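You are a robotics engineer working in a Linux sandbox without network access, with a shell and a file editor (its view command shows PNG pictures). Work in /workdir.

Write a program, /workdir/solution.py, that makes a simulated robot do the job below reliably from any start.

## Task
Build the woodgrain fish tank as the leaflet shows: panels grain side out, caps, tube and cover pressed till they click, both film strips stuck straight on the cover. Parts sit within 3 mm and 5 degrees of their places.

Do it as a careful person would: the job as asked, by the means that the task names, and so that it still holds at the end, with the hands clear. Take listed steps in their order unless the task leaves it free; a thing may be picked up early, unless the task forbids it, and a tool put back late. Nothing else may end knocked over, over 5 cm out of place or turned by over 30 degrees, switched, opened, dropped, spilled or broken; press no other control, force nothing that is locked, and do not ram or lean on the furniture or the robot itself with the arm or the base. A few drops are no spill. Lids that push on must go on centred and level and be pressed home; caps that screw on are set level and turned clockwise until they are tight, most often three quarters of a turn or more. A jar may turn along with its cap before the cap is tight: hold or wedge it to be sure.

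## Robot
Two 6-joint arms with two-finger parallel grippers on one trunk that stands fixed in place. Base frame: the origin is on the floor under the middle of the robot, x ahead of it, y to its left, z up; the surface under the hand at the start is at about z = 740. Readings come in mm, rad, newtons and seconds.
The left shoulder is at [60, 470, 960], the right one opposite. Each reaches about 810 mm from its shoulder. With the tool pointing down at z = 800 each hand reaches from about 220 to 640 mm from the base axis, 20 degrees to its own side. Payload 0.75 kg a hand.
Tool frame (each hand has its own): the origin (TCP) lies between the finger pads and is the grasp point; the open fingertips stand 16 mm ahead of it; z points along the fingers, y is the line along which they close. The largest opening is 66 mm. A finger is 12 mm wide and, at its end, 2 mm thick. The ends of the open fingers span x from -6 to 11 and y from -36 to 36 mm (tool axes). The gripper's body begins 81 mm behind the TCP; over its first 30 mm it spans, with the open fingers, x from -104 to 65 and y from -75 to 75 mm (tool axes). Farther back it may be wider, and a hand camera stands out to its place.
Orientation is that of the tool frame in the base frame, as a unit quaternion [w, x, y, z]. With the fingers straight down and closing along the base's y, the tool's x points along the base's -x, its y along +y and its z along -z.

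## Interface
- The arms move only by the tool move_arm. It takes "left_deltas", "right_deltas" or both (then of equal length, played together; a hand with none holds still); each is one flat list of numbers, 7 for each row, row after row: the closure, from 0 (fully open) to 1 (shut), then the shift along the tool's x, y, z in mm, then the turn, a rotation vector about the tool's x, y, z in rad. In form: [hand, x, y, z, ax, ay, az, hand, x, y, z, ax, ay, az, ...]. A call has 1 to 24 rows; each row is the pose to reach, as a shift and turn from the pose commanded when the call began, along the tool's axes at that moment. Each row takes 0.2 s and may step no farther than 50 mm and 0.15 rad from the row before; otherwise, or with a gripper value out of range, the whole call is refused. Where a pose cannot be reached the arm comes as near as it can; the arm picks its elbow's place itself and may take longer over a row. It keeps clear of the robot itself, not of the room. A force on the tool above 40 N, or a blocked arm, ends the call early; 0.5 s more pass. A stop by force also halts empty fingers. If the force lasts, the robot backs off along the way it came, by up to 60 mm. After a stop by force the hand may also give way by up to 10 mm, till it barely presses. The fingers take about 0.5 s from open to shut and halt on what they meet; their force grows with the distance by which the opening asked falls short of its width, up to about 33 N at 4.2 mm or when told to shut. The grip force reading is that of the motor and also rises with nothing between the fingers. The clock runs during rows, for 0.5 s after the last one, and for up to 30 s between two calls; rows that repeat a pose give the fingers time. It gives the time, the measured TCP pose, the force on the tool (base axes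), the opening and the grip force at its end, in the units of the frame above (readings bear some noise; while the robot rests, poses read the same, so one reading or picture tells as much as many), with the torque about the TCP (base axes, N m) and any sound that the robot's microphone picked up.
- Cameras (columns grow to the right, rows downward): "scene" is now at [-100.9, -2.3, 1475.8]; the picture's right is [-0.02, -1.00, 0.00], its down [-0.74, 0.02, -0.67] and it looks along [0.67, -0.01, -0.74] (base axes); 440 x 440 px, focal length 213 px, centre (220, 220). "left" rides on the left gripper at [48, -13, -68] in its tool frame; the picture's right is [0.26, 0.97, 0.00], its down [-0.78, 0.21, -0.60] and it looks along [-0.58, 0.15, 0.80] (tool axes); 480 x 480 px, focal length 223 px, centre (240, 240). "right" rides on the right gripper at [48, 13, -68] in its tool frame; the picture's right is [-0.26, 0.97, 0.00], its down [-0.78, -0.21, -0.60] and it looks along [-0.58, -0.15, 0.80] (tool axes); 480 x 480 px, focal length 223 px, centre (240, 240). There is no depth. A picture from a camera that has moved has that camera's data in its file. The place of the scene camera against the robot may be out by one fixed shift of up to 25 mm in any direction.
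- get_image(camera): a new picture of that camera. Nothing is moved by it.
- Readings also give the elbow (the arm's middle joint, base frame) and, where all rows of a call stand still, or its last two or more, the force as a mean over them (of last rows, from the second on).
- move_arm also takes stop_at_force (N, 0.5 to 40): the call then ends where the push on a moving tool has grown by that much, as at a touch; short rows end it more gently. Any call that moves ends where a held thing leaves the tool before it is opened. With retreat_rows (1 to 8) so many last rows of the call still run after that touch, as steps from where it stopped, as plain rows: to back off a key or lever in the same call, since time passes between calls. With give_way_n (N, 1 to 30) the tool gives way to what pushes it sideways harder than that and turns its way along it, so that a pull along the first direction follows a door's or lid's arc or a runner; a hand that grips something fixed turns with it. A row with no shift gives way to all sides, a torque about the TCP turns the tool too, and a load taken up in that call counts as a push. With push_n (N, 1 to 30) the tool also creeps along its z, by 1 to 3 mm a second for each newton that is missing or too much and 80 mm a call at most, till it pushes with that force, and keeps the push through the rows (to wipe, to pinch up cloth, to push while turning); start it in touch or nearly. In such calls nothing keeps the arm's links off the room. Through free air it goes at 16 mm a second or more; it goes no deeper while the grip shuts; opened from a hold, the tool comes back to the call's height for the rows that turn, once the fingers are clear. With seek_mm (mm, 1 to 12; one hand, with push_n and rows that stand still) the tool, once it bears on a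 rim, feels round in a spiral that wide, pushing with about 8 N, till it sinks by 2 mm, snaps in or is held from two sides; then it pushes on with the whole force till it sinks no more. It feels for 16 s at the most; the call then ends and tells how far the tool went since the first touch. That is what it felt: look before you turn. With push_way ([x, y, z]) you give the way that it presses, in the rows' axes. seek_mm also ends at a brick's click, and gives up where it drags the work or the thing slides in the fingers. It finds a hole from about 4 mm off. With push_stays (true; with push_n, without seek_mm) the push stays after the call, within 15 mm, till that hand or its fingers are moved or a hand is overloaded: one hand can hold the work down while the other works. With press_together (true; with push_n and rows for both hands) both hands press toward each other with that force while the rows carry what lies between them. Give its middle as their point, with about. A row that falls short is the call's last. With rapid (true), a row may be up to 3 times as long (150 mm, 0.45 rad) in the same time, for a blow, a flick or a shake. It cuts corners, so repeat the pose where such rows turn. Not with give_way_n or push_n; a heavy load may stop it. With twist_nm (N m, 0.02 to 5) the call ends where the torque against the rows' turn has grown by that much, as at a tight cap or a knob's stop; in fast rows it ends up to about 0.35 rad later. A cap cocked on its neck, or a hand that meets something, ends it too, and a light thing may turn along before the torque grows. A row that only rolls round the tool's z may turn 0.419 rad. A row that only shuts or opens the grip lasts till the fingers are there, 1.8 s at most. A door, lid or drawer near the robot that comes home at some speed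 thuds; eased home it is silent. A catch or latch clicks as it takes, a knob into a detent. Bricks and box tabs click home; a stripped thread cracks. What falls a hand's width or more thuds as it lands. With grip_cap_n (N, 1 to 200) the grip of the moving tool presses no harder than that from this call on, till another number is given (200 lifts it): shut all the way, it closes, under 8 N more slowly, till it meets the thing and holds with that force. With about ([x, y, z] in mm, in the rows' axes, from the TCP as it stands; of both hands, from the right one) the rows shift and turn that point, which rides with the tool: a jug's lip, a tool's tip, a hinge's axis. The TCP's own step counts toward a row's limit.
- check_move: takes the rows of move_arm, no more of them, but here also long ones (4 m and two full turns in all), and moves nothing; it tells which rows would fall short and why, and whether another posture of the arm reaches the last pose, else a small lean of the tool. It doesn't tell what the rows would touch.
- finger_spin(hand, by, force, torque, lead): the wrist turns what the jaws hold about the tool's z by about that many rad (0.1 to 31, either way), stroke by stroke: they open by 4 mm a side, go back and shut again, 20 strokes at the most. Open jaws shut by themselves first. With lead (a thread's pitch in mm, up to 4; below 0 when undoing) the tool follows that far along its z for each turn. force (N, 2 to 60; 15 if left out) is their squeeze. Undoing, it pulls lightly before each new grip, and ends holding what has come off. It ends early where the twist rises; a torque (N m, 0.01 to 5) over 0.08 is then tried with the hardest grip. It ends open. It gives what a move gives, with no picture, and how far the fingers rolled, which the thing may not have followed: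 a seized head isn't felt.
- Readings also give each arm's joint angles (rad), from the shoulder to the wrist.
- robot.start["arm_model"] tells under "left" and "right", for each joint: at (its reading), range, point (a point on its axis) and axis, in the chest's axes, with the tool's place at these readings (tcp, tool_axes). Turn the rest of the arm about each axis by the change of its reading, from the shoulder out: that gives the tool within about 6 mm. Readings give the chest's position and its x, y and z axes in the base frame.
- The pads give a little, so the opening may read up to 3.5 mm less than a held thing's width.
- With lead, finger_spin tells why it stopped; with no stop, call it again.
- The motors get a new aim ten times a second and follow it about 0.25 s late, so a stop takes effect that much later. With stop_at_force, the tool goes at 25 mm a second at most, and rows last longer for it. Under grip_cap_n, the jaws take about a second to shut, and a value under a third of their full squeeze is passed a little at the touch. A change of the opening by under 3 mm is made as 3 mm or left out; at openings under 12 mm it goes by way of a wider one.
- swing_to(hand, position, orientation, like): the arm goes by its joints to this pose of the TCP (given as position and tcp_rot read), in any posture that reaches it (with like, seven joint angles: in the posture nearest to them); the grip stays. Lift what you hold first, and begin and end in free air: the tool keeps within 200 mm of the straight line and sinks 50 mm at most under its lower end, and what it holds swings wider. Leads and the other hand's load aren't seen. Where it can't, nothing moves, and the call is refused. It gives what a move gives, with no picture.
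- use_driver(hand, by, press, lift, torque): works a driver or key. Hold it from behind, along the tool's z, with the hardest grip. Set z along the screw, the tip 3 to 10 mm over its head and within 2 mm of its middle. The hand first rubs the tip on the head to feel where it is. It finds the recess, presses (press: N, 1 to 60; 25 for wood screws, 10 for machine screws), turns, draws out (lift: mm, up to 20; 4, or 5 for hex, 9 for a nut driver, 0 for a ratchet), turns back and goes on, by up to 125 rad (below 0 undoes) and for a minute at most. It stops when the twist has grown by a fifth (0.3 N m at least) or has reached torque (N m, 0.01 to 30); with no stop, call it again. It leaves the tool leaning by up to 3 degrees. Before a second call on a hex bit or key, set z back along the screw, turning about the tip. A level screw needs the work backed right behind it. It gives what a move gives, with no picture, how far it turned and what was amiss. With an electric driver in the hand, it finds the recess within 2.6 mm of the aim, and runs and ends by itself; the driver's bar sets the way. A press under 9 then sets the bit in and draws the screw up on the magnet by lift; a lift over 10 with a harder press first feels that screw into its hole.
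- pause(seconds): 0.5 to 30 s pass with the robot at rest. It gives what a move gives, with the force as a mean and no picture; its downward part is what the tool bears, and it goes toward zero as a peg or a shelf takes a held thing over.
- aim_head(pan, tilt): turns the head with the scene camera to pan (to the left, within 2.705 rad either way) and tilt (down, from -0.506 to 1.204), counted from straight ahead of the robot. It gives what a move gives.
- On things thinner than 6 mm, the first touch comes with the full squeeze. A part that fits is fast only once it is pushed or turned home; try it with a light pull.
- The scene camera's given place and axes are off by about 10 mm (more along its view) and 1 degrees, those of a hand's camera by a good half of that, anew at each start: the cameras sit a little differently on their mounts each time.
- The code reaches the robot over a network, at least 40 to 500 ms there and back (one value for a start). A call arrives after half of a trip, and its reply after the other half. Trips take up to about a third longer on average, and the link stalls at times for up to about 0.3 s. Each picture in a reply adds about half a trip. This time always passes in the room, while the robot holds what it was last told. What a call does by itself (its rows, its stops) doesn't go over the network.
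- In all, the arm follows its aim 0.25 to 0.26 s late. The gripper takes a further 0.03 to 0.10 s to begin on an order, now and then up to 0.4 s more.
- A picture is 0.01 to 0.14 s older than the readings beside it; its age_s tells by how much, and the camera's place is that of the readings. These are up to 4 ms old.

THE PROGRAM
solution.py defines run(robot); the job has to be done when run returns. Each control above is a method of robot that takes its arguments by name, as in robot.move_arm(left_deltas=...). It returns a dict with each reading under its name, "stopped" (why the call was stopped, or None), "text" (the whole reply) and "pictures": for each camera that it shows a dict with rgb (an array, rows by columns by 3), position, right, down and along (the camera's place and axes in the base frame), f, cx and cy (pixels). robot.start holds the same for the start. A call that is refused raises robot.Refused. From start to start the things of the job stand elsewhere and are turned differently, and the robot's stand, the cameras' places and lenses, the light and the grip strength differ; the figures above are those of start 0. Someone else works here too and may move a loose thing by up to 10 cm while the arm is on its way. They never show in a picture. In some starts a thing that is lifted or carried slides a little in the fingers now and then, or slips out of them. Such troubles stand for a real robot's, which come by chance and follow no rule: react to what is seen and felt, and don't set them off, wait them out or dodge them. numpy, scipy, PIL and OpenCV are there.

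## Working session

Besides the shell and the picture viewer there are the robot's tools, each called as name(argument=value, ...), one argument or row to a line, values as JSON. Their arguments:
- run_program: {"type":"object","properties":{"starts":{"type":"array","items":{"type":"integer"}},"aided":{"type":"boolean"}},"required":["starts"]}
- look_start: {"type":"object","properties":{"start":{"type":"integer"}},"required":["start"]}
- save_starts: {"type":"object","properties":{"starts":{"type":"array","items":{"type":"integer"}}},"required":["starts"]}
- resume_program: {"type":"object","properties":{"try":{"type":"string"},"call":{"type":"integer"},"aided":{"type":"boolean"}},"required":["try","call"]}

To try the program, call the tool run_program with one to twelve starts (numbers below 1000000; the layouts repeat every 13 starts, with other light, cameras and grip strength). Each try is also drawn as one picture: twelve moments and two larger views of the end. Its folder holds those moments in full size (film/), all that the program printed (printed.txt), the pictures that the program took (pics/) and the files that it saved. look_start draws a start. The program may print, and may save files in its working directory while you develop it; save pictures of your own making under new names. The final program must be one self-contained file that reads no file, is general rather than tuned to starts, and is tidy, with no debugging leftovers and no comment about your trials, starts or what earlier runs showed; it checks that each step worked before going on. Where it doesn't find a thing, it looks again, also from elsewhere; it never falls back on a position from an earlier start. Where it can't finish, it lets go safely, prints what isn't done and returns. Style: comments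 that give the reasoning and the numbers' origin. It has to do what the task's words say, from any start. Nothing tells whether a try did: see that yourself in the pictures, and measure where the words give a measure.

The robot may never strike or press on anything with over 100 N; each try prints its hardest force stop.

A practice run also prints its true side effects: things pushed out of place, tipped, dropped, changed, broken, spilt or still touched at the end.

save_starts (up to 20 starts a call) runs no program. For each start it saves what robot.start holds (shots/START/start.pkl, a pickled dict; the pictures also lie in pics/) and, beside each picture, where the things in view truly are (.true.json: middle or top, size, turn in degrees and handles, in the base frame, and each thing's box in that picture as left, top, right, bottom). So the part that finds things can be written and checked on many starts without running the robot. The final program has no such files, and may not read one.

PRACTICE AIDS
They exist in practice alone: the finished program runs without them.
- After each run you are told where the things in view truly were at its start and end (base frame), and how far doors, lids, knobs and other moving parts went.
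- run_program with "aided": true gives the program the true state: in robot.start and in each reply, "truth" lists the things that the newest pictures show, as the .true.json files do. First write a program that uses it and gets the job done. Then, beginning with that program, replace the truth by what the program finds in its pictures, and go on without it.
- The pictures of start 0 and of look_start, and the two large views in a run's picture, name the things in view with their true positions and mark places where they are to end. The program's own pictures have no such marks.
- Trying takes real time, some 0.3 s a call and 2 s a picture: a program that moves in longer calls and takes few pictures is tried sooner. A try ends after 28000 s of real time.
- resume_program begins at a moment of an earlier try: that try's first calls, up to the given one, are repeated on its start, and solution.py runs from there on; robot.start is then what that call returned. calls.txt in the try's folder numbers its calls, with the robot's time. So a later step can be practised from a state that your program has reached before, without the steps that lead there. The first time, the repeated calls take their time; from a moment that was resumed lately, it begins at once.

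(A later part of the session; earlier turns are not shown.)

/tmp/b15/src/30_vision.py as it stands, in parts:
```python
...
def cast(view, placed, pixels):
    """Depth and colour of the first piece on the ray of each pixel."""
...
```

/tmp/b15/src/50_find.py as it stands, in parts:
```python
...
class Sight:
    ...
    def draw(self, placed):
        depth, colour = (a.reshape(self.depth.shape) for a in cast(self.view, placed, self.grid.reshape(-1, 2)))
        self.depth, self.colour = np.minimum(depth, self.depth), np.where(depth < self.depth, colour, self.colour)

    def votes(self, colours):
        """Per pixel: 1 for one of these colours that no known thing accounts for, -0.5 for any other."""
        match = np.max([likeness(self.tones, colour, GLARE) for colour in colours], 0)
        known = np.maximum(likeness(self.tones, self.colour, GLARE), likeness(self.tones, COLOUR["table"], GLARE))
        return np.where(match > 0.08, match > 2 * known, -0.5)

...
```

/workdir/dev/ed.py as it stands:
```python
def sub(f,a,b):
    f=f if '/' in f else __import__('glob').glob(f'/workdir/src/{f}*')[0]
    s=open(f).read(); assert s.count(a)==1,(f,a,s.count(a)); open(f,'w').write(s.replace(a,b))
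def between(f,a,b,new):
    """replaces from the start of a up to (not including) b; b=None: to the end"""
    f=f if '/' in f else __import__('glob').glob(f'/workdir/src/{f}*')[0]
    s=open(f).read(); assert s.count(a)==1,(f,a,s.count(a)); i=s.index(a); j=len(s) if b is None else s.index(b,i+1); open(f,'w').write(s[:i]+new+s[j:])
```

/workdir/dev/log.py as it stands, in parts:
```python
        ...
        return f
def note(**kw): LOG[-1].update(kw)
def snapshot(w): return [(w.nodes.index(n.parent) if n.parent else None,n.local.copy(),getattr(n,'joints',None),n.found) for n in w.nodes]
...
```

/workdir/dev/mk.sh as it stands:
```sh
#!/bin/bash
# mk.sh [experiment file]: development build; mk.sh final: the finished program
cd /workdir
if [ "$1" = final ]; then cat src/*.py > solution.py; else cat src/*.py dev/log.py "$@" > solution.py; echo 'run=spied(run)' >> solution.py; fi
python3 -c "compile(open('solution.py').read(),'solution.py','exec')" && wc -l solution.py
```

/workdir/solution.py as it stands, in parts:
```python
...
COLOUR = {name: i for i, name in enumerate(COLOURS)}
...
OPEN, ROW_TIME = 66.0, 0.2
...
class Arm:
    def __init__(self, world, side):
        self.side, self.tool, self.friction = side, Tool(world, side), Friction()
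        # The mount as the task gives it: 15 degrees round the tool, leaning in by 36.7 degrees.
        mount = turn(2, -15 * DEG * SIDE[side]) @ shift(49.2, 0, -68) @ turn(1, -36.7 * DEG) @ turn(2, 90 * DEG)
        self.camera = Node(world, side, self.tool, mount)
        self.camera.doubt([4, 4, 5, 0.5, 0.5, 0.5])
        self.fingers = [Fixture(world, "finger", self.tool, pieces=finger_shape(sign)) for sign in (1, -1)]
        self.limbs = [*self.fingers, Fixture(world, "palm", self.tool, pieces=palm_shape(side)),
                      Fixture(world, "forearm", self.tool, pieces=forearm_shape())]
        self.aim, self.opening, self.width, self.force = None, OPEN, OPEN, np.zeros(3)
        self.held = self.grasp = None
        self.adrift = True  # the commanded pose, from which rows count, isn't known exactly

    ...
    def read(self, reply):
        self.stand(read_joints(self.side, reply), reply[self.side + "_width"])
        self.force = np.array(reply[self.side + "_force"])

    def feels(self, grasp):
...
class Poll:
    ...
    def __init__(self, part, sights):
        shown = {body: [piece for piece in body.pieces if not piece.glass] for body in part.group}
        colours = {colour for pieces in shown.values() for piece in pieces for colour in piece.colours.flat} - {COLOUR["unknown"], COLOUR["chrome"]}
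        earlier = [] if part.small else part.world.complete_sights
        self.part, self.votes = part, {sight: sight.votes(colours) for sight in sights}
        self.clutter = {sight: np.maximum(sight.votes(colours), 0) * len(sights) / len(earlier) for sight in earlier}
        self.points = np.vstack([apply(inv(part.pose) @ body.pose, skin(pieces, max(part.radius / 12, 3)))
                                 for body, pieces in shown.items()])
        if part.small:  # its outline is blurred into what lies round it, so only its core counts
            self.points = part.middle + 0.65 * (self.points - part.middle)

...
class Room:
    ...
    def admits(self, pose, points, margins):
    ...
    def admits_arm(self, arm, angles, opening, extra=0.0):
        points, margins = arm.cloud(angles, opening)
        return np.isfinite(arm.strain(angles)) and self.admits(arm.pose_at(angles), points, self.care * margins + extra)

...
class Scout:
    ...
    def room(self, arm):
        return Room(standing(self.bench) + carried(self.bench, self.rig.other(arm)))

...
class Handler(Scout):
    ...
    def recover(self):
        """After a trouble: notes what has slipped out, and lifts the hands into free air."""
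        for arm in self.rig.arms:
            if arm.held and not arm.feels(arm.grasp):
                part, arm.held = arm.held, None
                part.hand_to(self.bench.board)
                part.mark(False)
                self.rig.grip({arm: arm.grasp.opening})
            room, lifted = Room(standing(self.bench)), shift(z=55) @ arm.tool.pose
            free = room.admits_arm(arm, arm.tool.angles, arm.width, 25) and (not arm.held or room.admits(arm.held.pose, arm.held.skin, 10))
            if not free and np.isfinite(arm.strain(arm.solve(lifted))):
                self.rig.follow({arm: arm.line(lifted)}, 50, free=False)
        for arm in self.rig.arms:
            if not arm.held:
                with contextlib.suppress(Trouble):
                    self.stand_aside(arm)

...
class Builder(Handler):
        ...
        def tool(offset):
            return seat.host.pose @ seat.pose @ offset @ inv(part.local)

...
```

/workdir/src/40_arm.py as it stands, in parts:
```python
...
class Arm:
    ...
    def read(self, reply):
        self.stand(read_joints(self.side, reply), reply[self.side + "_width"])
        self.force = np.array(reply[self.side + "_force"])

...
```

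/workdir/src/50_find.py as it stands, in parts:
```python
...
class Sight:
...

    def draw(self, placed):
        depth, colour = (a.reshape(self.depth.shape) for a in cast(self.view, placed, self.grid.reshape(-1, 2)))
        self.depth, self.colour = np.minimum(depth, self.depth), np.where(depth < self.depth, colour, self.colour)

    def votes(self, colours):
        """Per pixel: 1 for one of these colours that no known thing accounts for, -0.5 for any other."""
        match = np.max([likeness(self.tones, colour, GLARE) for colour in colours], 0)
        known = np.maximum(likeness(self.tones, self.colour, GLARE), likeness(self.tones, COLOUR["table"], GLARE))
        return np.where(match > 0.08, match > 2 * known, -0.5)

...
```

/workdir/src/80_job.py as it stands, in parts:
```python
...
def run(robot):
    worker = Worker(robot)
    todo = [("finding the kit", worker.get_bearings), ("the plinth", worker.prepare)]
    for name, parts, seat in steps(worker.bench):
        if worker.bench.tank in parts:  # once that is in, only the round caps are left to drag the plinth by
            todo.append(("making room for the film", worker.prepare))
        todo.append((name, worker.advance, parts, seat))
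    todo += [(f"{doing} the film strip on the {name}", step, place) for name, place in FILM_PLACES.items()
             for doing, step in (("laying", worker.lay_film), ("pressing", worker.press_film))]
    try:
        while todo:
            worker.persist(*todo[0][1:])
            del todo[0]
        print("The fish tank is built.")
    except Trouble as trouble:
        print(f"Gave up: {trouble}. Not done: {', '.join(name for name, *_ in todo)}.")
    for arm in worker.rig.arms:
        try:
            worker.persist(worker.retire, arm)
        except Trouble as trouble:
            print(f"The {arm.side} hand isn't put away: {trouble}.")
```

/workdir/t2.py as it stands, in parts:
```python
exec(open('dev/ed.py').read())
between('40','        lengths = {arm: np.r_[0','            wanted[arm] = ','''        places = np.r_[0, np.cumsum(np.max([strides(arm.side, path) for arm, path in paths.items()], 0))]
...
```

```bash
cd /workdir && cat src/30_vision.py
```

```text
# ----------------------------------------------------------------------------
# One Kalman filter holds all that is uncertain: the errors of the arms'
# readings, the cameras' mounts and the pose of each thing on what carries it.
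# Pictures update it through the things' edges. So whatever one picture shows
# together is known well against each other, whatever the readings' errors are.
# ----------------------------------------------------------------------------

class Node:
    """A frame that rides on its parent, with six states for the error of its pose."""

    size, found, seated = 6, True, False

    def __init__(self, world, name, parent=None, local=np.eye(4), pieces=()):
        self.world, self.name, self.parent, self.pieces = world, name, parent, list(pieces)
        self.local = local.copy()
        self.states = world.enrol(self)

    @property
    def pose(self):
        return self.local if self.parent is None else self.parent.pose @ self.local

    def gain(self):
        """The frame's twist in the base for a change of each state."""
        G = np.zeros((6, len(self.world.cov))) if self.parent is None else self.parent.gain()
        G[:, self.states] = adjoint(self.pose)[:, :self.size]
        return G

    def nudge(self, change):
        self.local = self.local @ twist(change)

    def doubt(self, sigmas, about=np.eye(4)):
        """It may have moved by about so much (mm and degrees, in a frame on it)."""
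        root = adjoint(about) * sigmas * [1, 1, 1, DEG, DEG, DEG]
        self.world.cov[self.states, self.states] += root @ root.T

    def put(self, parent, local, sigmas, about=np.eye(4)):
        """Starts anew from a pose on a parent."""
        self.parent, self.local = parent, local.copy()
        self.world.cov[self.states, :] = self.world.cov[:, self.states] = 0
        self.doubt(sigmas, about)

    def hand_to(self, parent):
        """Changes the carrier, keeping the pose and all that is known of it."""
        F = np.eye(len(self.world.cov))
        F[self.states] = np.linalg.solve(adjoint(self.pose), self.gain() - parent.gain())
        self.parent, self.local = parent, inv(parent.pose) @ self.pose
        self.world.cov = F @ self.world.cov @ F.T

    @property
    def hand(self):
        """The tool that carries it, if any."""
        return self if isinstance(self, Tool) else self.parent and self.parent.hand

    def rides_on(self, other):
        return self is other or (self.parent is not None and self.parent.rides_on(other))


class Fixture(Node):
    """A frame whose pose on its parent is known exactly."""

    size = 0

    def nudge(self, change):
        pass


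class Tool(Node):
    """The true tool frame: the read joint angles plus errors in three groups.

    Six fixed offsets, four sags in proportion to the weight's lever about a
    joint, and six loose angles (play, load) that are renewed as the arm moves.
    The offsets' 0.04 rad each add up to the 2 to 6 degrees that the robot is said to be off."""

    size = 16
    LOOSE = np.array([1.5, 1.5, 2.5, 3, 3, 3.5]) * 1e-3

    def __init__(self, world, side):
        stand = Node(world, side + " shoulder", None, shift(*shoulder(side)))
        stand.doubt([2, 2, 2, 0.4, 0.4, 0])
        super().__init__(world, side + " hand", stand)
        self.side, self.joints, self.local = side, np.zeros(6), np.zeros(self.size)
        self.weights = self.basis(self.joints)
        world.cov[self.states, self.states] = np.diag(np.r_[np.full(6, 0.04), np.full(4, 0.01), self.LOOSE] ** 2)

    def basis(self, q):
        levers = -jacobian(self.side, q, apply(forward(self.side, q), [0, 0, -110]))[2]
        return np.hstack([np.eye(6), np.diag(levers / [1, 500, 300, 100, 100, 1])[:, 1:5], np.eye(6)])

    @property
    def origin(self):
        return self.parent.pose @ shift(*-shoulder(self.side))

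    @property
    def angles(self):
        return self.joints + self.weights @ self.local

    @property
    def pose(self):
        return self.origin @ forward(self.side, self.angles)

    def gain(self):
        G = self.parent.gain()
        G[:, self.states] = jacobian(self.side, self.angles, np.zeros(3)) @ self.weights
        return G

    def nudge(self, change):
        self.local = self.local + change

    def loosen(self, share):
        """Lets so much of what is known of each loose angle lapse."""
        loose = np.arange(self.states.stop - 6, self.states.stop)
        keep = np.sqrt(1 - np.clip(share, 0, 1)) * np.ones(6)
        cov = self.world.cov
        cov[loose, :] *= keep[:, None]
        cov[:, loose] *= keep
        cov[loose, loose] += (1 - keep ** 2) * self.LOOSE ** 2
        self.local = self.local * np.r_[np.ones(self.size - 6), keep]

    def moved_to(self, q):
        self.loosen(1 - np.exp(-np.abs(q - self.joints).max() / 0.3))
        self.joints, self.weights = q, self.basis(q)


class View:
    """A picture and the camera's node."""

    def __init__(self, picture, camera):
        self.camera, self.f = camera, picture["f"]
        self.centre = np.array([picture["cx"], picture["cy"]]) - 0.5
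        self.image = cv2.GaussianBlur(picture["rgb"].astype(np.float32), (0, 0), 0.6)
        self.size = len(self.image)
        self.hands = None  # for a view that is kept: the hands' pieces, where they were in it

    def pixels(self, points):
        """Pixels of points given in the camera's frame."""
        return points[..., :2] / np.maximum(points[..., 2:], 1e-3) * self.f + self.centre

    def rays(self, pixels):
        flat = (pixels - self.centre) / self.f
        return np.concatenate([flat, np.ones_like(flat[..., :1])], -1)

    def inside(self, pixels, border=3):
        return ((pixels > border) & (pixels < self.size - 1 - border)).all(-1)

    def colours(self, pixels):
        grid = pixels.astype(np.float32)
        return cv2.remap(self.image, grid[..., 0], grid[..., 1], cv2.INTER_LINEAR, borderMode=cv2.BORDER_REPLICATE)


# Log RGB to brightness and two hues. The hues weigh more, as shadows leave them alone.
OPPONENT = np.array([[1 / 3, 1 / 3, 1 / 3], [2.5, -2.5, 0], [0.75, 0.75, -1.5]])


def tone(rgb):
    return np.log(np.asarray(rgb, np.float32) + 12) @ OPPONENT.T


TONES = tone([rgb for rgb, _ in COLOURS.values()])
SPREADS = np.array([spread for _, spread in COLOURS.values()])


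def cast(view, placed, pixels):
    """Depth and colour of the first piece on the ray of each pixel."""
    rays, up = view.rays(pixels), view.camera.pose[2, :3]
    depth, colour = np.full(len(rays), np.inf), np.full(len(rays), COLOUR["unknown"])
    for piece, T in placed:
        corners = apply(T, piece.points)
        if piece.glass or corners[:, 2].max() < 5:
            continue
        near = np.arange(len(rays))
        if corners[:, 2].min() > 5:
            spots = view.pixels(corners)
            (left, top), (right, bottom) = spots.min(0), spots.max(0)
            u, v = pixels.T
            near = np.flatnonzero((u >= left) & (u <= right) & (v >= top) & (v <= bottom))
        if not len(near):
            continue
        normals = piece.normals @ T[:3, :3].T
        slope = rays[near] @ normals.T + 1e-12
        reach = (normals @ T[:3, 3] - piece.offsets) / slope
        entries = np.where(slope < 0, reach, -np.inf)
        enter, leave = entries.max(1), np.where(slope > 0, reach, np.inf).min(1)
        hit = (enter < leave) & (enter > 0) & (enter < depth[near])
        depth[near[hit]] = enter[hit]
        colour[near[hit]] = np.where(normals @ up > 0.5, *piece.colours.T)[entries[hit].argmax(1)]
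    return depth, colour


class Marks:
    """Points on the edges that a view should show, with the change of tone across each."""

    def __init__(self, view, bodies, others, spacing):
        to_camera = inv(view.camera.pose)
        frames = {body: to_camera @ body.pose for body in [*bodies, *others]}
        ends, owner = [np.zeros((0, 2, 3))], [np.zeros(0, int)]
        for i, body in enumerate(bodies):
            eye = inv(frames[body])[:3, 3]
            for piece in body.pieces:
                front = (piece.normals @ eye + piece.offsets > 0)[piece.faces]
                shown = front.any(1) if piece.creases else front[:, 0] != front[:, 1]
                ends.append(apply(frames[body], piece.ends[shown]))
                owner.append(np.full(shown.sum(), i))
        ends, owner = np.concatenate(ends), np.concatenate(owner)

        # Walk along the edges in fine steps and keep a point every `spacing` pixels.
        way = ends[:, 1] - ends[:, 0]
        counts = np.ceil(np.linalg.norm(way, axis=1) / 0.6).astype(int)
        edge = np.repeat(np.arange(len(ends)), counts)
        step = way[edge] / counts[edge, None]
        points = ends[edge, 0] + step * (np.arange(len(edge)) - (np.cumsum(counts) - counts)[edge] + 0.5)[:, None]
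        pixels = view.pixels(points)
        along = view.pixels(points + step) - pixels
        length = np.linalg.norm(along, axis=1) * (view.inside(pixels) & (points[:, 2] > 15))
        keep = np.flatnonzero(np.diff(np.cumsum(length) // spacing, prepend=0))
        points, pixels, along, owner = points[keep], pixels[keep], unit(along[keep]), owner[edge[keep]]
        across = along[:, ::-1] * [1, -1]

        # An edge counts where nothing hides it and no second one, nearly as strong, runs right beside it.
        probes = pixels + np.array([-1.6, -0.15, 0, 0.15, 1.6])[:, None, None] * across
        placed = [(piece, T) for body, T in frames.items() for piece in body.pieces] + (view.hands or [])
        depth, colour = (a.reshape(5, -1) for a in cast(view, placed, probes.reshape(-1, 2)))
        steps = np.diff(TONES[colour[[0, 1, 3, 4]]], axis=0)
        before, here, after = np.linalg.norm(steps, axis=2)
        keep = ((depth[2] > points[:, 2] - 0.7) & (here > 0.35) & (np.maximum(before, after) < 0.55 * here)
                & (colour < COLOUR["print"]).all(0))
        # Chrome mirrors what is round it: its edges are plain on the board, but not at the fingers or the hood.
        lying = np.array([not (body.hand or body.seated) for body in bodies], bool)
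        keep &= (colour != COLOUR["chrome"]).all(0) | lying[owner]
        self.view, self.bodies, sides = view, bodies, colour[[0, 4]][:, keep]
        self.points, self.pixels, self.along, self.across, self.owner, self.change = (
            a[keep] for a in (points, pixels, along, across, owner, steps.sum(0)))
        self.grain = [-1, 1] @ (sides == COLOUR["grain"])  # on which side of the edge it lies, or 0
        distinct = MATERIAL[sides[0]] != MATERIAL[sides[1]]
        # Between two faces of one material, an edge may vanish with the light and a shadow pass for it.
        self.trust = np.where(distinct, 1, 0.25)
        self.sure = distinct & (np.linalg.norm(self.change * [0.4, 1, 1], axis=1) > 0.32)

    def slopes(self):
        """Pixels across the edge for a change of each state."""
        camera = self.view.camera
        pose, (x, y, z) = camera.pose, self.points.T
        a, b = self.across.T
        push = np.stack([a, b, -(a * x + b * y) / z], 1) * (self.view.f / z)[:, None] @ pose[:3, :3].T
        wrench = np.hstack([push, np.cross(apply(pose, self.points), push)])
        base = camera.gain()
        H = np.zeros((len(wrench), base.shape[1]))
        for i, body in enumerate(self.bodies):
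            H[self.owner == i] = wrench[self.owner == i] @ (body.gain() - base)
        return H

    def matches(self, reach):
        """For each pixel within `reach` across each edge: the exact place of a step
        of tone that peaks there, and how well (0 to 1) it suits the expected one."""
        steps = np.arange(-reach - 2, reach + 3)
        line = self.pixels[:, None] + steps[:, None] * self.across[:, None]
        rgb = sum(self.view.colours(line + k * self.along[:, None]) for k in (-1.3, 0, 1.3)) / 3
        # Glare bleaches the grain, up to white. Where it is that bright, the tone 3 pixels in is the one to expect.
        inner = rgb[np.arange(len(rgb)), reach + 2 + 3 * self.grain]
        glare = np.clip((inner[:, 0] - 200) / 20, 0, 1) * (inner[:, 0] > inner[:, 1] - 8)
        change = self.change + (self.grain * glare)[:, None] * (tone(inner) - TONES[COLOUR["grain"]])
        way, size = unit(change), np.linalg.norm(change, axis=1)[:, None]
        level = (rgb * (way @ OPPONENT / (rgb.mean(1) + 12))[:, None]).sum(2)
        slope = level[:, 2:] - level[:, :-2]
        before, here, after = slope[:, :-2], slope[:, 1:-1], slope[:, 2:]
        place = steps[2:-2] + 0.5 * (after - before) / np.maximum(2 * here - before - after, 1e-6)
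        tones = tone(rgb)
        jump = tones[:, 4:] - tones[:, :-4]
        rise = (jump * way[:, None]).sum(2)
        likeness = rise / (np.linalg.norm(jump, axis=2) + 1e-6)
        quality = np.clip((rise - 0.1) / (0.35 * size + 1e-6), 0, 1) * np.clip((likeness - 0.3) / 0.4, 0, 1)
        peak = (here > before) & (here >= after) & (here > 0.03) & self.view.inside(line[:, 2:-2], 1)
        return np.where(peak, place, 0), quality * peak


class World:
    def __init__(self):
        self.nodes, self.cov = [], np.zeros((0, 0))
        self.random = np.random.default_rng(0)

    def enrol(self, node):
        self.nodes.append(node)
        self.cov = np.pad(self.cov, (0, node.size))
        return slice(len(self.cov) - node.size, len(self.cov))

    def save(self):
        return self.cov.copy(), [(node.parent, node.local) for node in self.nodes]

    def restore(self, saved):
        self.cov = saved[0].copy()
        for node, (parent, local) in zip(self.nodes, saved[1]):
            node.parent, node.local = parent, local

    def nudge(self, change):
        for node in self.nodes:
            node.nudge(change[node.states])

    def solids(self):
        return [node for node in self.nodes if node.pieces and node.found]

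    def marks(self, view, bodies, spacing=4.0):
        return Marks(view, bodies, [body for body in self.solids() if view.hands is None or not body.hand], spacing)

    def search(self, marks, moved):
        """The change of the states that lays most edges on suitable steps of tone.

        A cloud of guesses from the filter's own spread is drawn ever tighter round
        the best ones, on scores that are blurred ever less."""
        H = marks.slopes()
        values, vectors = np.linalg.eigh(self.cov)
        root = vectors * np.sqrt(np.maximum(values, 0))
        squares, ways = np.linalg.eigh(root.T @ (H.T @ H) @ root)
        count = int(np.clip((squares > len(H)).sum(), 1, 8))
        S, ways = np.sqrt(np.abs(squares[::-1][:count])), root @ ways[:, ::-1][:, :count]
        spread = S / np.sqrt(len(H))
        if np.linalg.norm(spread) < 1.2:
            return 0 * moved
        U = H @ ways / S
        # The few edges that lie across the many count for more: they alone fix that direction.
        weights = marks.trust * (U ** 2).sum(1) ** 0.7
        reach = int(np.clip(4 * np.linalg.norm(spread), 8, 60))
        quality, rows, before = marks.matches(reach)[1], np.arange(len(H)), (H @ moved) @ U / S
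        guesses = self.random.normal(size=(1500, count)) * np.linspace(0, 1.3, 1500)[:, None]
        for blur in np.geomspace(max(spread[0] / 2.5, 1.5), 1.0, 7):
            ramp = np.arange(-int(2.5 * blur), int(2.5 * blur) + 1)
            scores = ndimage.grey_dilation(np.log(quality + 1e-4), structure=-0.5 * (ramp[None] / blur) ** 2)
            scores = np.pad(np.exp(scores), ((0, 0), (1, 1)))
            at = np.clip(np.rint(guesses @ (U * S).T).astype(int) + reach + 1, 0, 2 * reach + 2)
            total = scores[rows, at] @ weights / weights.sum() - 0.003 * ((guesses + before) ** 2).sum(1)
            best = guesses[np.argsort(-total)[:30]]
            jitter = self.random.normal(size=(600, count)) * np.minimum(blur / spread / np.sqrt(count), 0.6)
            guesses = np.vstack([best, np.tile(best, (20, 1)) + jitter])
        return ways @ best[0]

    def fit(self, view, bodies):
        """Updates the filter from the edges of these bodies. Gives each one's support:
        the share of its expected edge points that the picture shows, and their number."""
        moved = np.zeros(len(self.cov))
        identity = np.eye(len(moved))
        information = 0 * identity
        # After a large step the marks lie beside other stretches of their edges, so the search is repeated.
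        for _ in range(3):
            marks = self.marks(view, bodies, 6.0)
            if len(marks.owner) < 6:
                break
            change = self.search(marks, moved)
            small = np.abs(marks.slopes() @ change).max() < 5
            self.nudge(change)
            moved = moved + change
            if small:
                break
        for widths in ((3.0, 2.5, 2.0, 1.5), (1.5, 1.2, 1.0, 0.8), (0.8, 0.7)):
            marks = self.marks(view, bodies)
            if not len(marks.owner):
                break
            H = marks.slopes()
            place, quality = marks.matches(int(3 * widths[0]) + 1)
            change = 0 * moved
            for width in widths:
                miss = place - (H @ change)[:, None]
                pull = quality * np.exp(-0.5 * (miss / width) ** 2)
                total = pull.sum(1)
                # Errors along an edge go together, so a point counts as if it were
                # 1.2 pixels off, not the 0.2 that its own noise would give.
                weight = marks.trust * total / (total + 0.2) / max(1.2, width) ** 2
                target = (pull * place).sum(1) / (total + 1e-9) + H @ moved
                information = H.T @ (H * weight[:, None])
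                change = np.linalg.solve(identity + self.cov @ information, self.cov @ (H.T @ (weight * target))) - moved
            self.nudge(change)
            moved = moved + change
        cov = np.linalg.solve(identity + self.cov @ information, self.cov)
        self.cov = (cov + cov.T) / 2
        return self.support(view, bodies)

    def support(self, view, bodies, within=1.2):
        marks, supports = self.marks(view, bodies, within / 0.3), collections.defaultdict(lambda: (0.0, 0))
        if len(marks.owner):
            place, quality = marks.matches(int(within) + 1)
            found = ((np.abs(place) < within) & (quality > 0.3)).any(1)
            counts = np.bincount(marks.owner, marks.sure, len(bodies))
            shares = np.bincount(marks.owner, found & marks.sure, len(bodies)) / np.maximum(counts, 1)
            supports.update(zip(bodies, zip(shares, counts)))
        return supports
```

```bash
cd /workdir && cat src/55_plan.py; head -30 bak/final_039.py
```

```text
# ----------------------------------------------------------------------------
# Planning: clear ways, good viewpoints, and which hand takes a part how.
# ----------------------------------------------------------------------------

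class Room:
    """All that stands in a hand's way, as (piece, pose) pairs. A plan once made is checked
    with less `care`, so that a millimetre's correction doesn't overthrow it."""

    def __init__(self, placed, care=1.0):
        self.care = care
        corners = [apply(T, piece.points) for piece, T in placed]
        self.low, self.high = np.array([c.min(0) for c in corners]), np.array([c.max(0) for c in corners])
        self.planes = [np.c_[piece.normals, piece.offsets] @ inv(T) for piece, T in placed]

    def admits(self, pose, points, margins):
        points = apply(pose, points)
        margins = np.broadcast_to(margins, len(points))
        low, high = points - margins[:, None], points + margins[:, None]
        for k in np.flatnonzero(((self.low < high.max(0)) & (self.high > low.min(0))).all(1)):
            near = ((self.low[k] < high) & (self.high[k] > low)).all(1)
            if ((points[near] @ self.planes[k][:, :3].T + self.planes[k][:, 3]).max(1) < margins[near]).any():
                return False
        return True

    def admits_arm(self, arm, angles, opening, extra=0.0):
        points, margins = arm.cloud(angles, opening)
        return np.isfinite(arm.strain(angles)) and self.admits(arm.pose_at(angles), points, self.care * margins + extra)

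    def crowds(self, arm, angles, opening):
        """Whether the hand has less than 2.5 times the room that it needs."""
        points, margins = arm.cloud(angles, opening)
        return not self.admits(arm.pose_at(angles), points, margins + 1.5 * np.minimum(margins, 6))


def standing(bench, without=None):
    """The pieces of all that no hand carries."""
    return [(piece, pose) for body in bench.solids() if not body.hand and not body.rides_on(without)
            for pose in [body.pose] for piece in body.pieces]


def carried(bench, arm):
    return [(piece, body.pose) for body in bench.solids() if body.hand is arm.tool for piece in body.pieces]


def clear_path(arm, goal, room, spare):
    """The shortest of a few paths up, over and down, by the joints, that keeps clear; else a detour.

    The margin grows to `spare` with the distance from the ends, as the arm cuts corners on its way."""
    def lifts(q):
        tucked = np.where([0, 1, 1, 0, 0, 0], PARK, q)
        straight = [arm.eased(arm.solve(shift(-z / 5, 0, z) @ arm.pose_at(q))) for z in (25, 80, 140) if arm.held]
        return [q, *straight, q - [0, 0.1, 0, 0, 0, 0], q - [0, 0.25, 0, 0, 0, 0], (q + tucked) / 2, tucked]

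    def length(corners):
        """A load is also kept low, as it would tumble if it slipped out high up."""
        top = max(arm.pose_at(q)[2, 3] for q in corners) if arm.held else 0
        return np.linalg.norm(np.diff(corners, axis=0) * [1, 1, 0.6, 0.3, 0.3, 0.2], axis=1).sum() + top / 150

    def passes(q, margin):
        points, margins = arm.cloud(q, arm.width)
        pose = arm.pose_at(q)
        return room.admits(pose, points, margins + margin) and (
            not arm.held or room.admits(pose @ arm.held.local, arm.held.skin, margin))

    def detours(q):
        options = q + arm.tool.world.random.normal(size=(40, 6)) * 0.25 - [0.1, 0.1, 0, 0, 0, 0]
        return itertools.islice((q for q in options if np.isfinite(arm.strain(q)) and passes(q, spare)), 12)

    def candidates():
        yield from sorted(([start, a, b, goal] for a in lifts(start) for b in lifts(goal)), key=length)
        yield from ([start, a, lifts(a)[-1], lifts(goal)[-1], goal] for a in detours(start))
        yield from ([start, lifts(start)[-1], lifts(b)[-1], b, goal] for b in detours(goal))

    start = arm.tool.angles
    for corners in candidates():
        fine = np.vstack([np.linspace(a, b, 8) for a, b in zip(corners, corners[1:])])
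        places = np.r_[0, np.cumsum(strides(arm.side, fine))]
        ticks = np.linspace(0, places[-1], int(places[-1] / 15) + 2)[1:]
        path = resample(fine, places, ticks)
        margins = np.minimum(0.2 * np.minimum(ticks, places[-1] - ticks), spare)
        if all(passes(path[i], margins[i]) for i in np.argsort(-margins)[:-1]):
            return list(path)
    return None


def uncertainty(part, other, cov):
    """How unsure the part's place on another thing is, in mm, in the worst direction at its ends."""
    ends = apply(part.pose, [part.skin.min(0), part.skin.max(0)])
    gain = part.gain() - other.gain()
    G = np.vstack([gain[:3] + np.cross(gain[3:].T, end).T for end in ends])
    return np.sqrt(np.linalg.eigvalsh(G @ cov @ G.T)[-1] / 2)


def viewpoints(arm, room, focus, farthest):
    """Joint angles, drawn at random, at which the arm's camera has a point in view."""
    count = 4000
    draw = functools.partial(arm.tool.world.random.uniform, size=count)
    poses = np.tile(np.eye(4), (count, 1, 1))
    poses[:, :3, :3] = Rotation.from_euler("ZYX", np.c_[draw(-3.2, 3.2), draw(2.2, 3.6), draw(-0.7, 0.7)]).as_matrix()
    # The fingers leave the upper half of the picture free.
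    spots = unit(np.c_[draw(-0.3, 0.3), draw(-0.6, 0), np.ones(count)]) * draw(130, farthest)[:, None]
    poses[:, :3, 3] = focus - np.einsum("nij,nj->ni", poses[:, :3, :3], apply(arm.camera.local, spots))
    options = arm.solve(poses)
    return (q for q in options[arm.strain(options) < 1] if room.admits_arm(arm, q, OPEN, 25))


def best_viewpoint(arm, options, part, other, lens):
    """The joint angles at which the arm's camera tells most about where the part is on the other thing."""
    bench = part.world

    def doubt_left(angles):
        saved, joints, width = bench.save(), arm.tool.joints, arm.width
        arm.stand(arm.reading_for(angles), OPEN)
        # The picture has to show both, not lean on what is thought to be known of either.
        for body in (part, bench.plinth):
            body.doubt([3, 3, 2, 0.5, 0.5, 1])
        marks = bench.marks(lens, [body for body in bench.bodies() if body is part or body.rides_on(bench.plinth)])
        H = marks.slopes()[marks.sure] / 1.2
        left = uncertainty(part, other, np.linalg.solve(np.eye(len(bench.cov)) + bench.cov @ (H.T @ H), bench.cov))
        arm.stand(joints, width)
        bench.restore(saved)
        return left

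    return min(options, key=doubt_left)


def way_out(arm, part, pose, grasp, room):
    """Shifts that take the hand, with or without the part, from a grasp into free air:
    straight up or, for a small part under something, out from under it first."""
    tool = pose @ grasp.pose
    if not (part.stands or room.admits_arm(arm, arm.solve(tool), grasp.width)):
        return None  # open fingers may straddle a peg that they meet once they are shut on a panel
    back = -30 * unit(tool[:3, 2] * [1, 1, 0]) + 2 * EZ
    for shifts in [[part.rise * EZ]] + [[back, back + part.rise * EZ]] * int(part.small):
        steps = [shift(*s) for a, b in zip([2 * EZ * bool(part.hand)] + shifts, shifts) for s in np.linspace(a, b, 4)]
        if (all(room.admits_arm(arm, arm.solve(step @ tool), grasp.opening + 2 * room.care) for step in steps)
                and not (part.small and not all(room.admits(step @ pose, part.middle[None], 7) for step in steps[1:]))):
            return shifts
    return None


class Holds:
    """The ways to hold a part at some poses, with their costs. Reach is worked out for all
    at once; whether there is room for the hand, only for those that come into question."""

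    def __init__(self, part, hands, poses, room):
        self.part, self.hands, self.poses, self.room, self.extras = part, hands, poses, room, {}
        self.strains = np.tile([grasp.penalty / 2 for _, grasp in hands], (len(poses), 1))
        for arm in {arm for arm, _ in hands}:
            own = [k for k, hand in enumerate(hands) if hand[0] is arm]
            tools = np.array(poses)[:, None] @ np.array([hands[k][1].pose for k in own])
            self.strains[:, own] += np.maximum(*(arm.strain(arm.solve(shift(z=z) @ tools)) for z in (0, part.rise)))
        self.costs = self.strains.copy()

    def confirm(self, i, k):
        """Looks into the room round a hold. Tells whether its cost stands."""
        (arm, grasp), pose, part = self.hands[k], self.poses[i], self.part
        key = arm, (pose @ grasp.pose).round(2).tobytes()
        if key not in self.extras:
            opening = grasp.opening if part.stands else grasp.width
            crowded = not part.small and self.room.crowds(arm, arm.solve(pose @ grasp.pose), opening)
            self.extras[key] = 1.5 * crowded if way_out(arm, part, pose, grasp, self.room) else np.inf
        cost, self.costs[i, k] = self.costs[i, k], self.strains[i, k] + self.extras[key]
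        return cost == self.costs[i, k]


# One hand's carrying of a part to a pose.
Leg = collections.namedtuple("Leg", "cost arm grasp start goal")


def overhang(grasp):
    """How far out toward the part's +y end the palm stands."""
    return grasp.pose[1, 3] - 100 * grasp.pose[1, 2]


def legs(starts, goals, end=0):
    """The possible legs between two sets of holds, the cheapest first. With an `end`
    (1 or -1), only those that leave the other end of the part free."""
    unused = np.array([np.inf if end * overhang(grasp) < -25 else 0.0 for _, grasp in starts.hands])
    while True:
        costs = starts.costs.min(0) + goals.costs.min(0) + unused
        k = costs.argmin()
        i, j = starts.costs[:, k].argmin(), goals.costs[:, k].argmin()
        if np.isinf(costs[k]):
            return
        if starts.confirm(i, k) and goals.confirm(j, k):
            unused[k] = np.inf
            yield Leg(costs[k], *starts.hands[k], starts.poses[i], goals.poses[j])


def free_spots(part, room):
    """Places on the board, with room round them, where a part can be set down to be gripped anew."""
    for x, y in itertools.product(range(-120, 121, 40), range(-360, 361, 40)):
        spot = part.world.board.pose @ shift(x, y, -part.skin[:, 2].min())
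        if not part.small:
            poses = [spot @ pose for pose in turned(np.eye(4), 0, 360, 30)]
            yield from ([pose] for pose in poses if room.admits(pose @ shift(z=9), part.skin, 8))
        elif abs(y) < 210 and room.admits(spot, [[0, 0, 23]], 22):
            if part.hand or part.toppled:
                yield from ([spot @ rest] for rest in part.rests[1:])
            yield [spot @ pose for pose in turned(np.eye(4), 0, 360, 15)]


def meeting_spots():
    """Poses in the air between the arms at which one hand may pass a part to the other."""
    for y, yaw, roll in itertools.product((-80, 80), range(0, 360, 30), (0, -45, 45)):
        yield [shift(380, y, 950) @ turn(2, yaw * DEG) @ turn(1, roll * DEG)]


def hands_pass(first, second, rise):
    """Whether the taking hand can come in beside the giving one, and that one then draw back."""
    def angles(leg, back):
        return leg.arm.solve(first.goal @ leg.grasp.pose @ shift(z=-back))

    return np.isfinite(first.arm.strain(angles(first, rise))) and all(
        Room(first.arm.pieces(angles(first, a), first.grasp.opening)).admits_arm(second.arm, angles(second, b), 40, 20)
        for a, b in ((0, 0), (0, rise), (rise, 0)))


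def plan_route(part, goals, arms, regrip=None, last_hands=None):
    """The best single leg from where the part is to one of the goals; or the best
    two, with a `regrip` between them that is either "on the board" or "in the air"."""
    room, any_hands = Room(standing(part.world, part), 0.3 if part.hand else 1), list(itertools.product(arms, part.grasps))
    first_hands = [(arm, arm.grasp._replace(pose=inv(part.local))) for arm in arms if arm.held is part] or any_hands
    here = Holds(part, first_hands, [part.pose], room)
    if part.hand:
        here.costs[:], here.confirm = 0, lambda i, k: True
    if not regrip:
        return list(itertools.islice(legs(here, Holds(part, first_hands, goals, room)), 1))

    there, routes, rests = Holds(part, last_hands or any_hands, goals, room), [], regrip == "on the board"
    spots, ends, tries = (free_spots(part, room), [0], 1) if rests else (meeting_spots(), [1, -1], 18 if part.hand else 6)
    for spot, end in itertools.product(spots, ends):
        seconds = list(itertools.islice(legs(Holds(part, there.hands, spot[:1], room), there, end), tries))
        firsts = itertools.islice(legs(here, Holds(part, first_hands, spot, room), -end), tries) if seconds else []
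        routes += [[a, b] for a in firsts for b in seconds
                   if rests or (a.arm is not b.arm and hands_pass(a, b, part.rise))]
    return min(routes, key=lambda route: route[0].cost + route[1].cost, default=None)


def plan_pass(panel, arms):
    """The two legs by which a panel gets to the other hand. That one keeps its palm well out over an end,
    so that there is room to pass it back. Given the choice, each hand takes the end that it needs at the
    short panels' seats: with the grain toward the robot, that is the end on the other hand's side."""
    hands = [(arm, grasp) for arm in arms for grasp in panel.grasps
             if abs(overhang(grasp)) > 78 and (panel.hand or overhang(grasp) * SIDE[arm.side] < 0)]
    return plan_route(panel, sum(meeting_spots(), []), arms, "in the air", hands)


import collections
import contextlib
import copy
import functools
import itertools
import re

import cv2
import numpy as np
from scipy import ndimage
from scipy.optimize import linprog
from scipy.spatial import ConvexHull
from scipy.spatial.transform import Rotation

DEG = np.pi / 180
EX, EY, EZ = np.eye(3)


# ----------------------------------------------------------------------------
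# Poses (4 x 4 matrices, mm) and twists (shift, then rotation vector)
# ----------------------------------------------------------------------------

def unit(v):
    v = np.asarray(v, float)
    return v / (np.linalg.norm(v, axis=-1, keepdims=True) + 1e-12)


def shift(x=0.0, y=0.0, z=0.0):
    T = np.eye(4)
    T[:3, 3] = x, y, z
```

```bash
cd /workdir && sed -i "s/print('end at',s.n,d,'peak',peak\[0\])/print('end at',s.n,d,'peak',peak[0],flush=True)/" dev/mem.py && python3 - <<'EOF'
s=open('/workdir/dev/mem.py').read()
s=s.replace("print('imports',anon())","""if os.environ.get('TR'):
    import tracemalloc; tracemalloc.start()
    def wrap(o,n):
        f=o[n] if isinstance(o,dict) else getattr(o,n)
        def g(*a,**k):
            tracemalloc.reset_peak(); c=tracemalloc.get_traced_memory()[0]; r=f(*a,**k); c2,p=tracemalloc.get_traced_memory()
            if p-c>25e6: print('   ',n,getattr(a[0],'name',''),'from',c>>20,'peak +',(p-c)>>20,'left',(c2-c)>>20,'anon',anon(),flush=True)
            return r
        o.__setitem__(n,g) if isinstance(o,dict) else setattr(o,n,g)
    for n in os.environ['TR'].split(','): wrap(G[n.split('.')[0]],n.split('.')[1]) if '.' in n else wrap(G,n)
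print('imports',anon())""")
open('/workdir/dev/mem.py','w').write(s)
EOF
TR=find,find_board,Builder.best_station,plan_route timeout 500 python3 dev/mem.py 050_start208 32
```

```text
imports 58
1 now 71 peak 65 off 0 t 4
4 now 86 peak 100 off 0 t 7
8 now 114 peak 114 off 0.054 t 9
12 now 116 peak 130 off 0.129 t 10
16 now 133 peak 162 off 0.129 t 11
27 now 172 peak 172 off 0.229 t 13
29 now 171 peak 217 off 0.229 t 13
    find hood from 86 peak + 57 left 0 anon 173
    find cover from 86 peak + 65 left 0 anon 186
    find tank from 86 peak + 31 left 0 anon 186
    find cap from 86 peak + 230 left 0 anon 186
30 now 186 peak 400 off 0.229 t 63
end at 32 0.0 peak 400
```

```bash
cd /workdir && TR=World.search,World.marks,World.support,Poll.at,Poll.__init__,Bench.floor,Sight.add timeout 500 python3 dev/mem.py 050_start208 30 | tail -20
```

```text
imports 58
1 now 71 peak 65 off 0 t 4
4 now 86 peak 101 off 0 t 6
8 now 114 peak 114 off 0.054 t 8
12 now 129 peak 129 off 0.129 t 9
14 now 120 peak 138 off 0.129 t 9
    add  from 51 peak + 50 left 0 anon 138
16 now 138 peak 173 off 0.129 t 10
    add  from 85 peak + 51 left 0 anon 155
29 now 168 peak 215 off 0.229 t 12
    add  from 86 peak + 50 left 0 anon 156
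    add  from 86 peak + 51 left 0 anon 159
    add  from 92 peak + 51 left 0 anon 162
    add  from 92 peak + 224 left 0 anon 185
30 now 186 peak 400 off 0.229 t 55
end at 30 0.20300565844877383 peak 400
```

```bash
cd /workdir && python3 - <<'EOF'
exec(open('dev/ed.py').read())
between('50','    def draw(self, placed):','    def votes(self, colours):','''    def draw(self, placed):
        """Band by band, as all rays against all faces of a round piece would take over 200 MB."""
        for grid, depths, colours in zip(*(np.array_split(a, 10) for a in (self.grid, self.depth, self.colour))):
            depth, colour = (a.reshape(depths.shape) for a in cast(self.view, placed, grid.reshape(-1, 2)))
            nearer = depth < depths
            depths[nearer], colours[nearer] = depth[nearer], colour[nearer]

''')
sub('80','''    except Trouble as trouble:
        print(f"Gave up''','''    except (Trouble, robot.Refused) as trouble:
        print(f"Gave up''')
sub('80','''        except Trouble as trouble:
            print(f"The {arm''','''        except (Trouble, robot.Refused) as trouble:
            print(f"The {arm''')
sub('10','import collections\n','''"""Builds the woodgrain fish tank in the leaflet's order: panels, caps, tank, hood, tube, cover, film strips.

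The arms' readings are off by more than the parts' play, so no part is placed by them alone. Each thing is
modelled by its shape, found by its colour and then followed by its edges in the hands' cameras. While one
hand fits a part, the other watches. Each step is checked, by sight or by its click, before the next begins.
"""

import collections
''')
EOF
timeout 500 python3 dev/mem.py 050_start208 60; python3 dev/spill.py 050_start204; timeout 400 python3 dev/mem.py 050_start204
```

```text
imports 58
1 now 67 peak 65 off 0 t 2
4 now 79 peak 94 off 0 t 3
12 now 107 peak 107 off 0.129 t 4
18 now 118 peak 118 off 0.129 t 4
21 now 130 peak 130 off 0.129 t 5
27 now 142 peak 142 off 0.229 t 5
30 now 176 peak 209 off 0.229 t 24
50 now 177 peak 209 off 0.237 t 26
end at 60 0 peak 209
imports 58
1 now 67 peak 61 off 0 t 2
4 now 79 peak 94 off 0 t 2
10 now 103 peak 103 off 0.417 t 3
14 now 114 peak 114 off 0.461 t 4
21 now 130 peak 130 off 0.461 t 5
27 now 144 peak 144 off 0.461 t 5
30 now 176 peak 209 off 0.561 t 24
50 now 176 peak 209 off 1.222 t 26
end at 55 99 peak 209
```

```bash
cd /workdir && tar czf bak/24.tgz src && dev/mk.sh final && grep -n "open(\|pickle\|truth\|dbg\|print(\|TODO\|trial\|start [0-9]\|run [0-9]\|layout" solution.py; python3 -m pyflakes solution.py 2>&1 | head; awk 'length>135{print FILENAME": "FNR": "length}' solution.py; python3 - <<'EOF'
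import re,ast,collections
s=open('/workdir/solution.py').read()
words=collections.Counter(re.findall(r'[A-Za-z_]\w*',s))
T=ast.parse(s)
names=[n.name for n in ast.walk(T) if isinstance(n,(ast.FunctionDef,ast.ClassDef))]+[t.id for n in T.body if isinstance(n,ast.Assign) for x in n.targets for t in ast.walk(x) if isinstance(t,ast.Name)]
print('used once:',[n for n in names if words[n]<2])
attrs=collections.Counter((n.attr,type(n.ctx).__name__) for n in ast.walk(T) if isinstance(n,ast.Attribute))
print('never read:',[a for a,c in attrs if c=='Store' and (a,'Load') not in attrs])
EOF
```

```text
2684 solution.py
2677:        print("The fish tank is built.")
2679:        print(f"Gave up: {trouble}. Not done: {', '.join(name for name, *_ in todo)}.")
2684:            print(f"The {arm.side} hand isn't put away: {trouble}.")
python3.13: No module named pyflakes
solution.py: 1283: 148
solution.py: 2014: 139
used once: ['run']
never read: ['force', 'platform', 'table']
```

```bash
cd /workdir && sed -n '1283p;2014p' solution.py && python3 - <<'EOF'
exec(open('dev/ed.py').read())
sub('40','''        self.aim, self.opening, self.width, self.force = None, OPEN, OPEN, np.zeros(3)
''','''        self.aim, self.opening, self.width = None, OPEN, OPEN
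''')
sub('40','''        self.force = np.array(reply[self.side + "_force"])
''','')
sub('50','''        colours = {colour for pieces in shown.values() for piece in pieces for colour in piece.colours.flat} - {COLOUR["unknown"], COLOUR["chrome"]}
''','''        colours = {colour for pieces in shown.values() for piece in pieces for colour in piece.colours.flat}
        colours -= {COLOUR["unknown"], COLOUR["chrome"]}
''')
sub('65','''            free = room.admits_arm(arm, arm.tool.angles, arm.width, 25) and (not arm.held or room.admits(arm.held.pose, arm.held.skin, 10))
''','''            free = (room.admits_arm(arm, arm.tool.angles, arm.width, 25)
                    and (not arm.held or room.admits(arm.held.pose, arm.held.skin, 10)))
''')
sub('/workdir/dev/log.py','''def note(**kw)''','''_rd=Arm.read
def rd(a,rep): _rd(a,rep); a.force=np.array(rep[a.side+'_force'])
Arm.read=rd
def note(**kw)''')
EOF
tar czf bak/24.tgz src && dev/mk.sh final && cp solution.py bak/final_051.py && grep -n "\.force\b" solution.py; timeout 300 python3 dev/mem.py 050_start204 45 | tail -2; md5sum solution.py
```

```text
        colours = {colour for pieces in shown.values() for piece in pieces for colour in piece.colours.flat} - {COLOUR["unknown"], COLOUR["chrome"]}
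            free = room.admits_arm(arm, arm.tool.angles, arm.width, 25) and (not arm.held or room.admits(arm.held.pose, arm.held.skin, 10))
2685 solution.py
30 now 176 peak 208 off 0.561 t 30
end at 45 0 peak 208
b1b3ff36069b6bc16366f25cb4d5bf3a  solution.py
```

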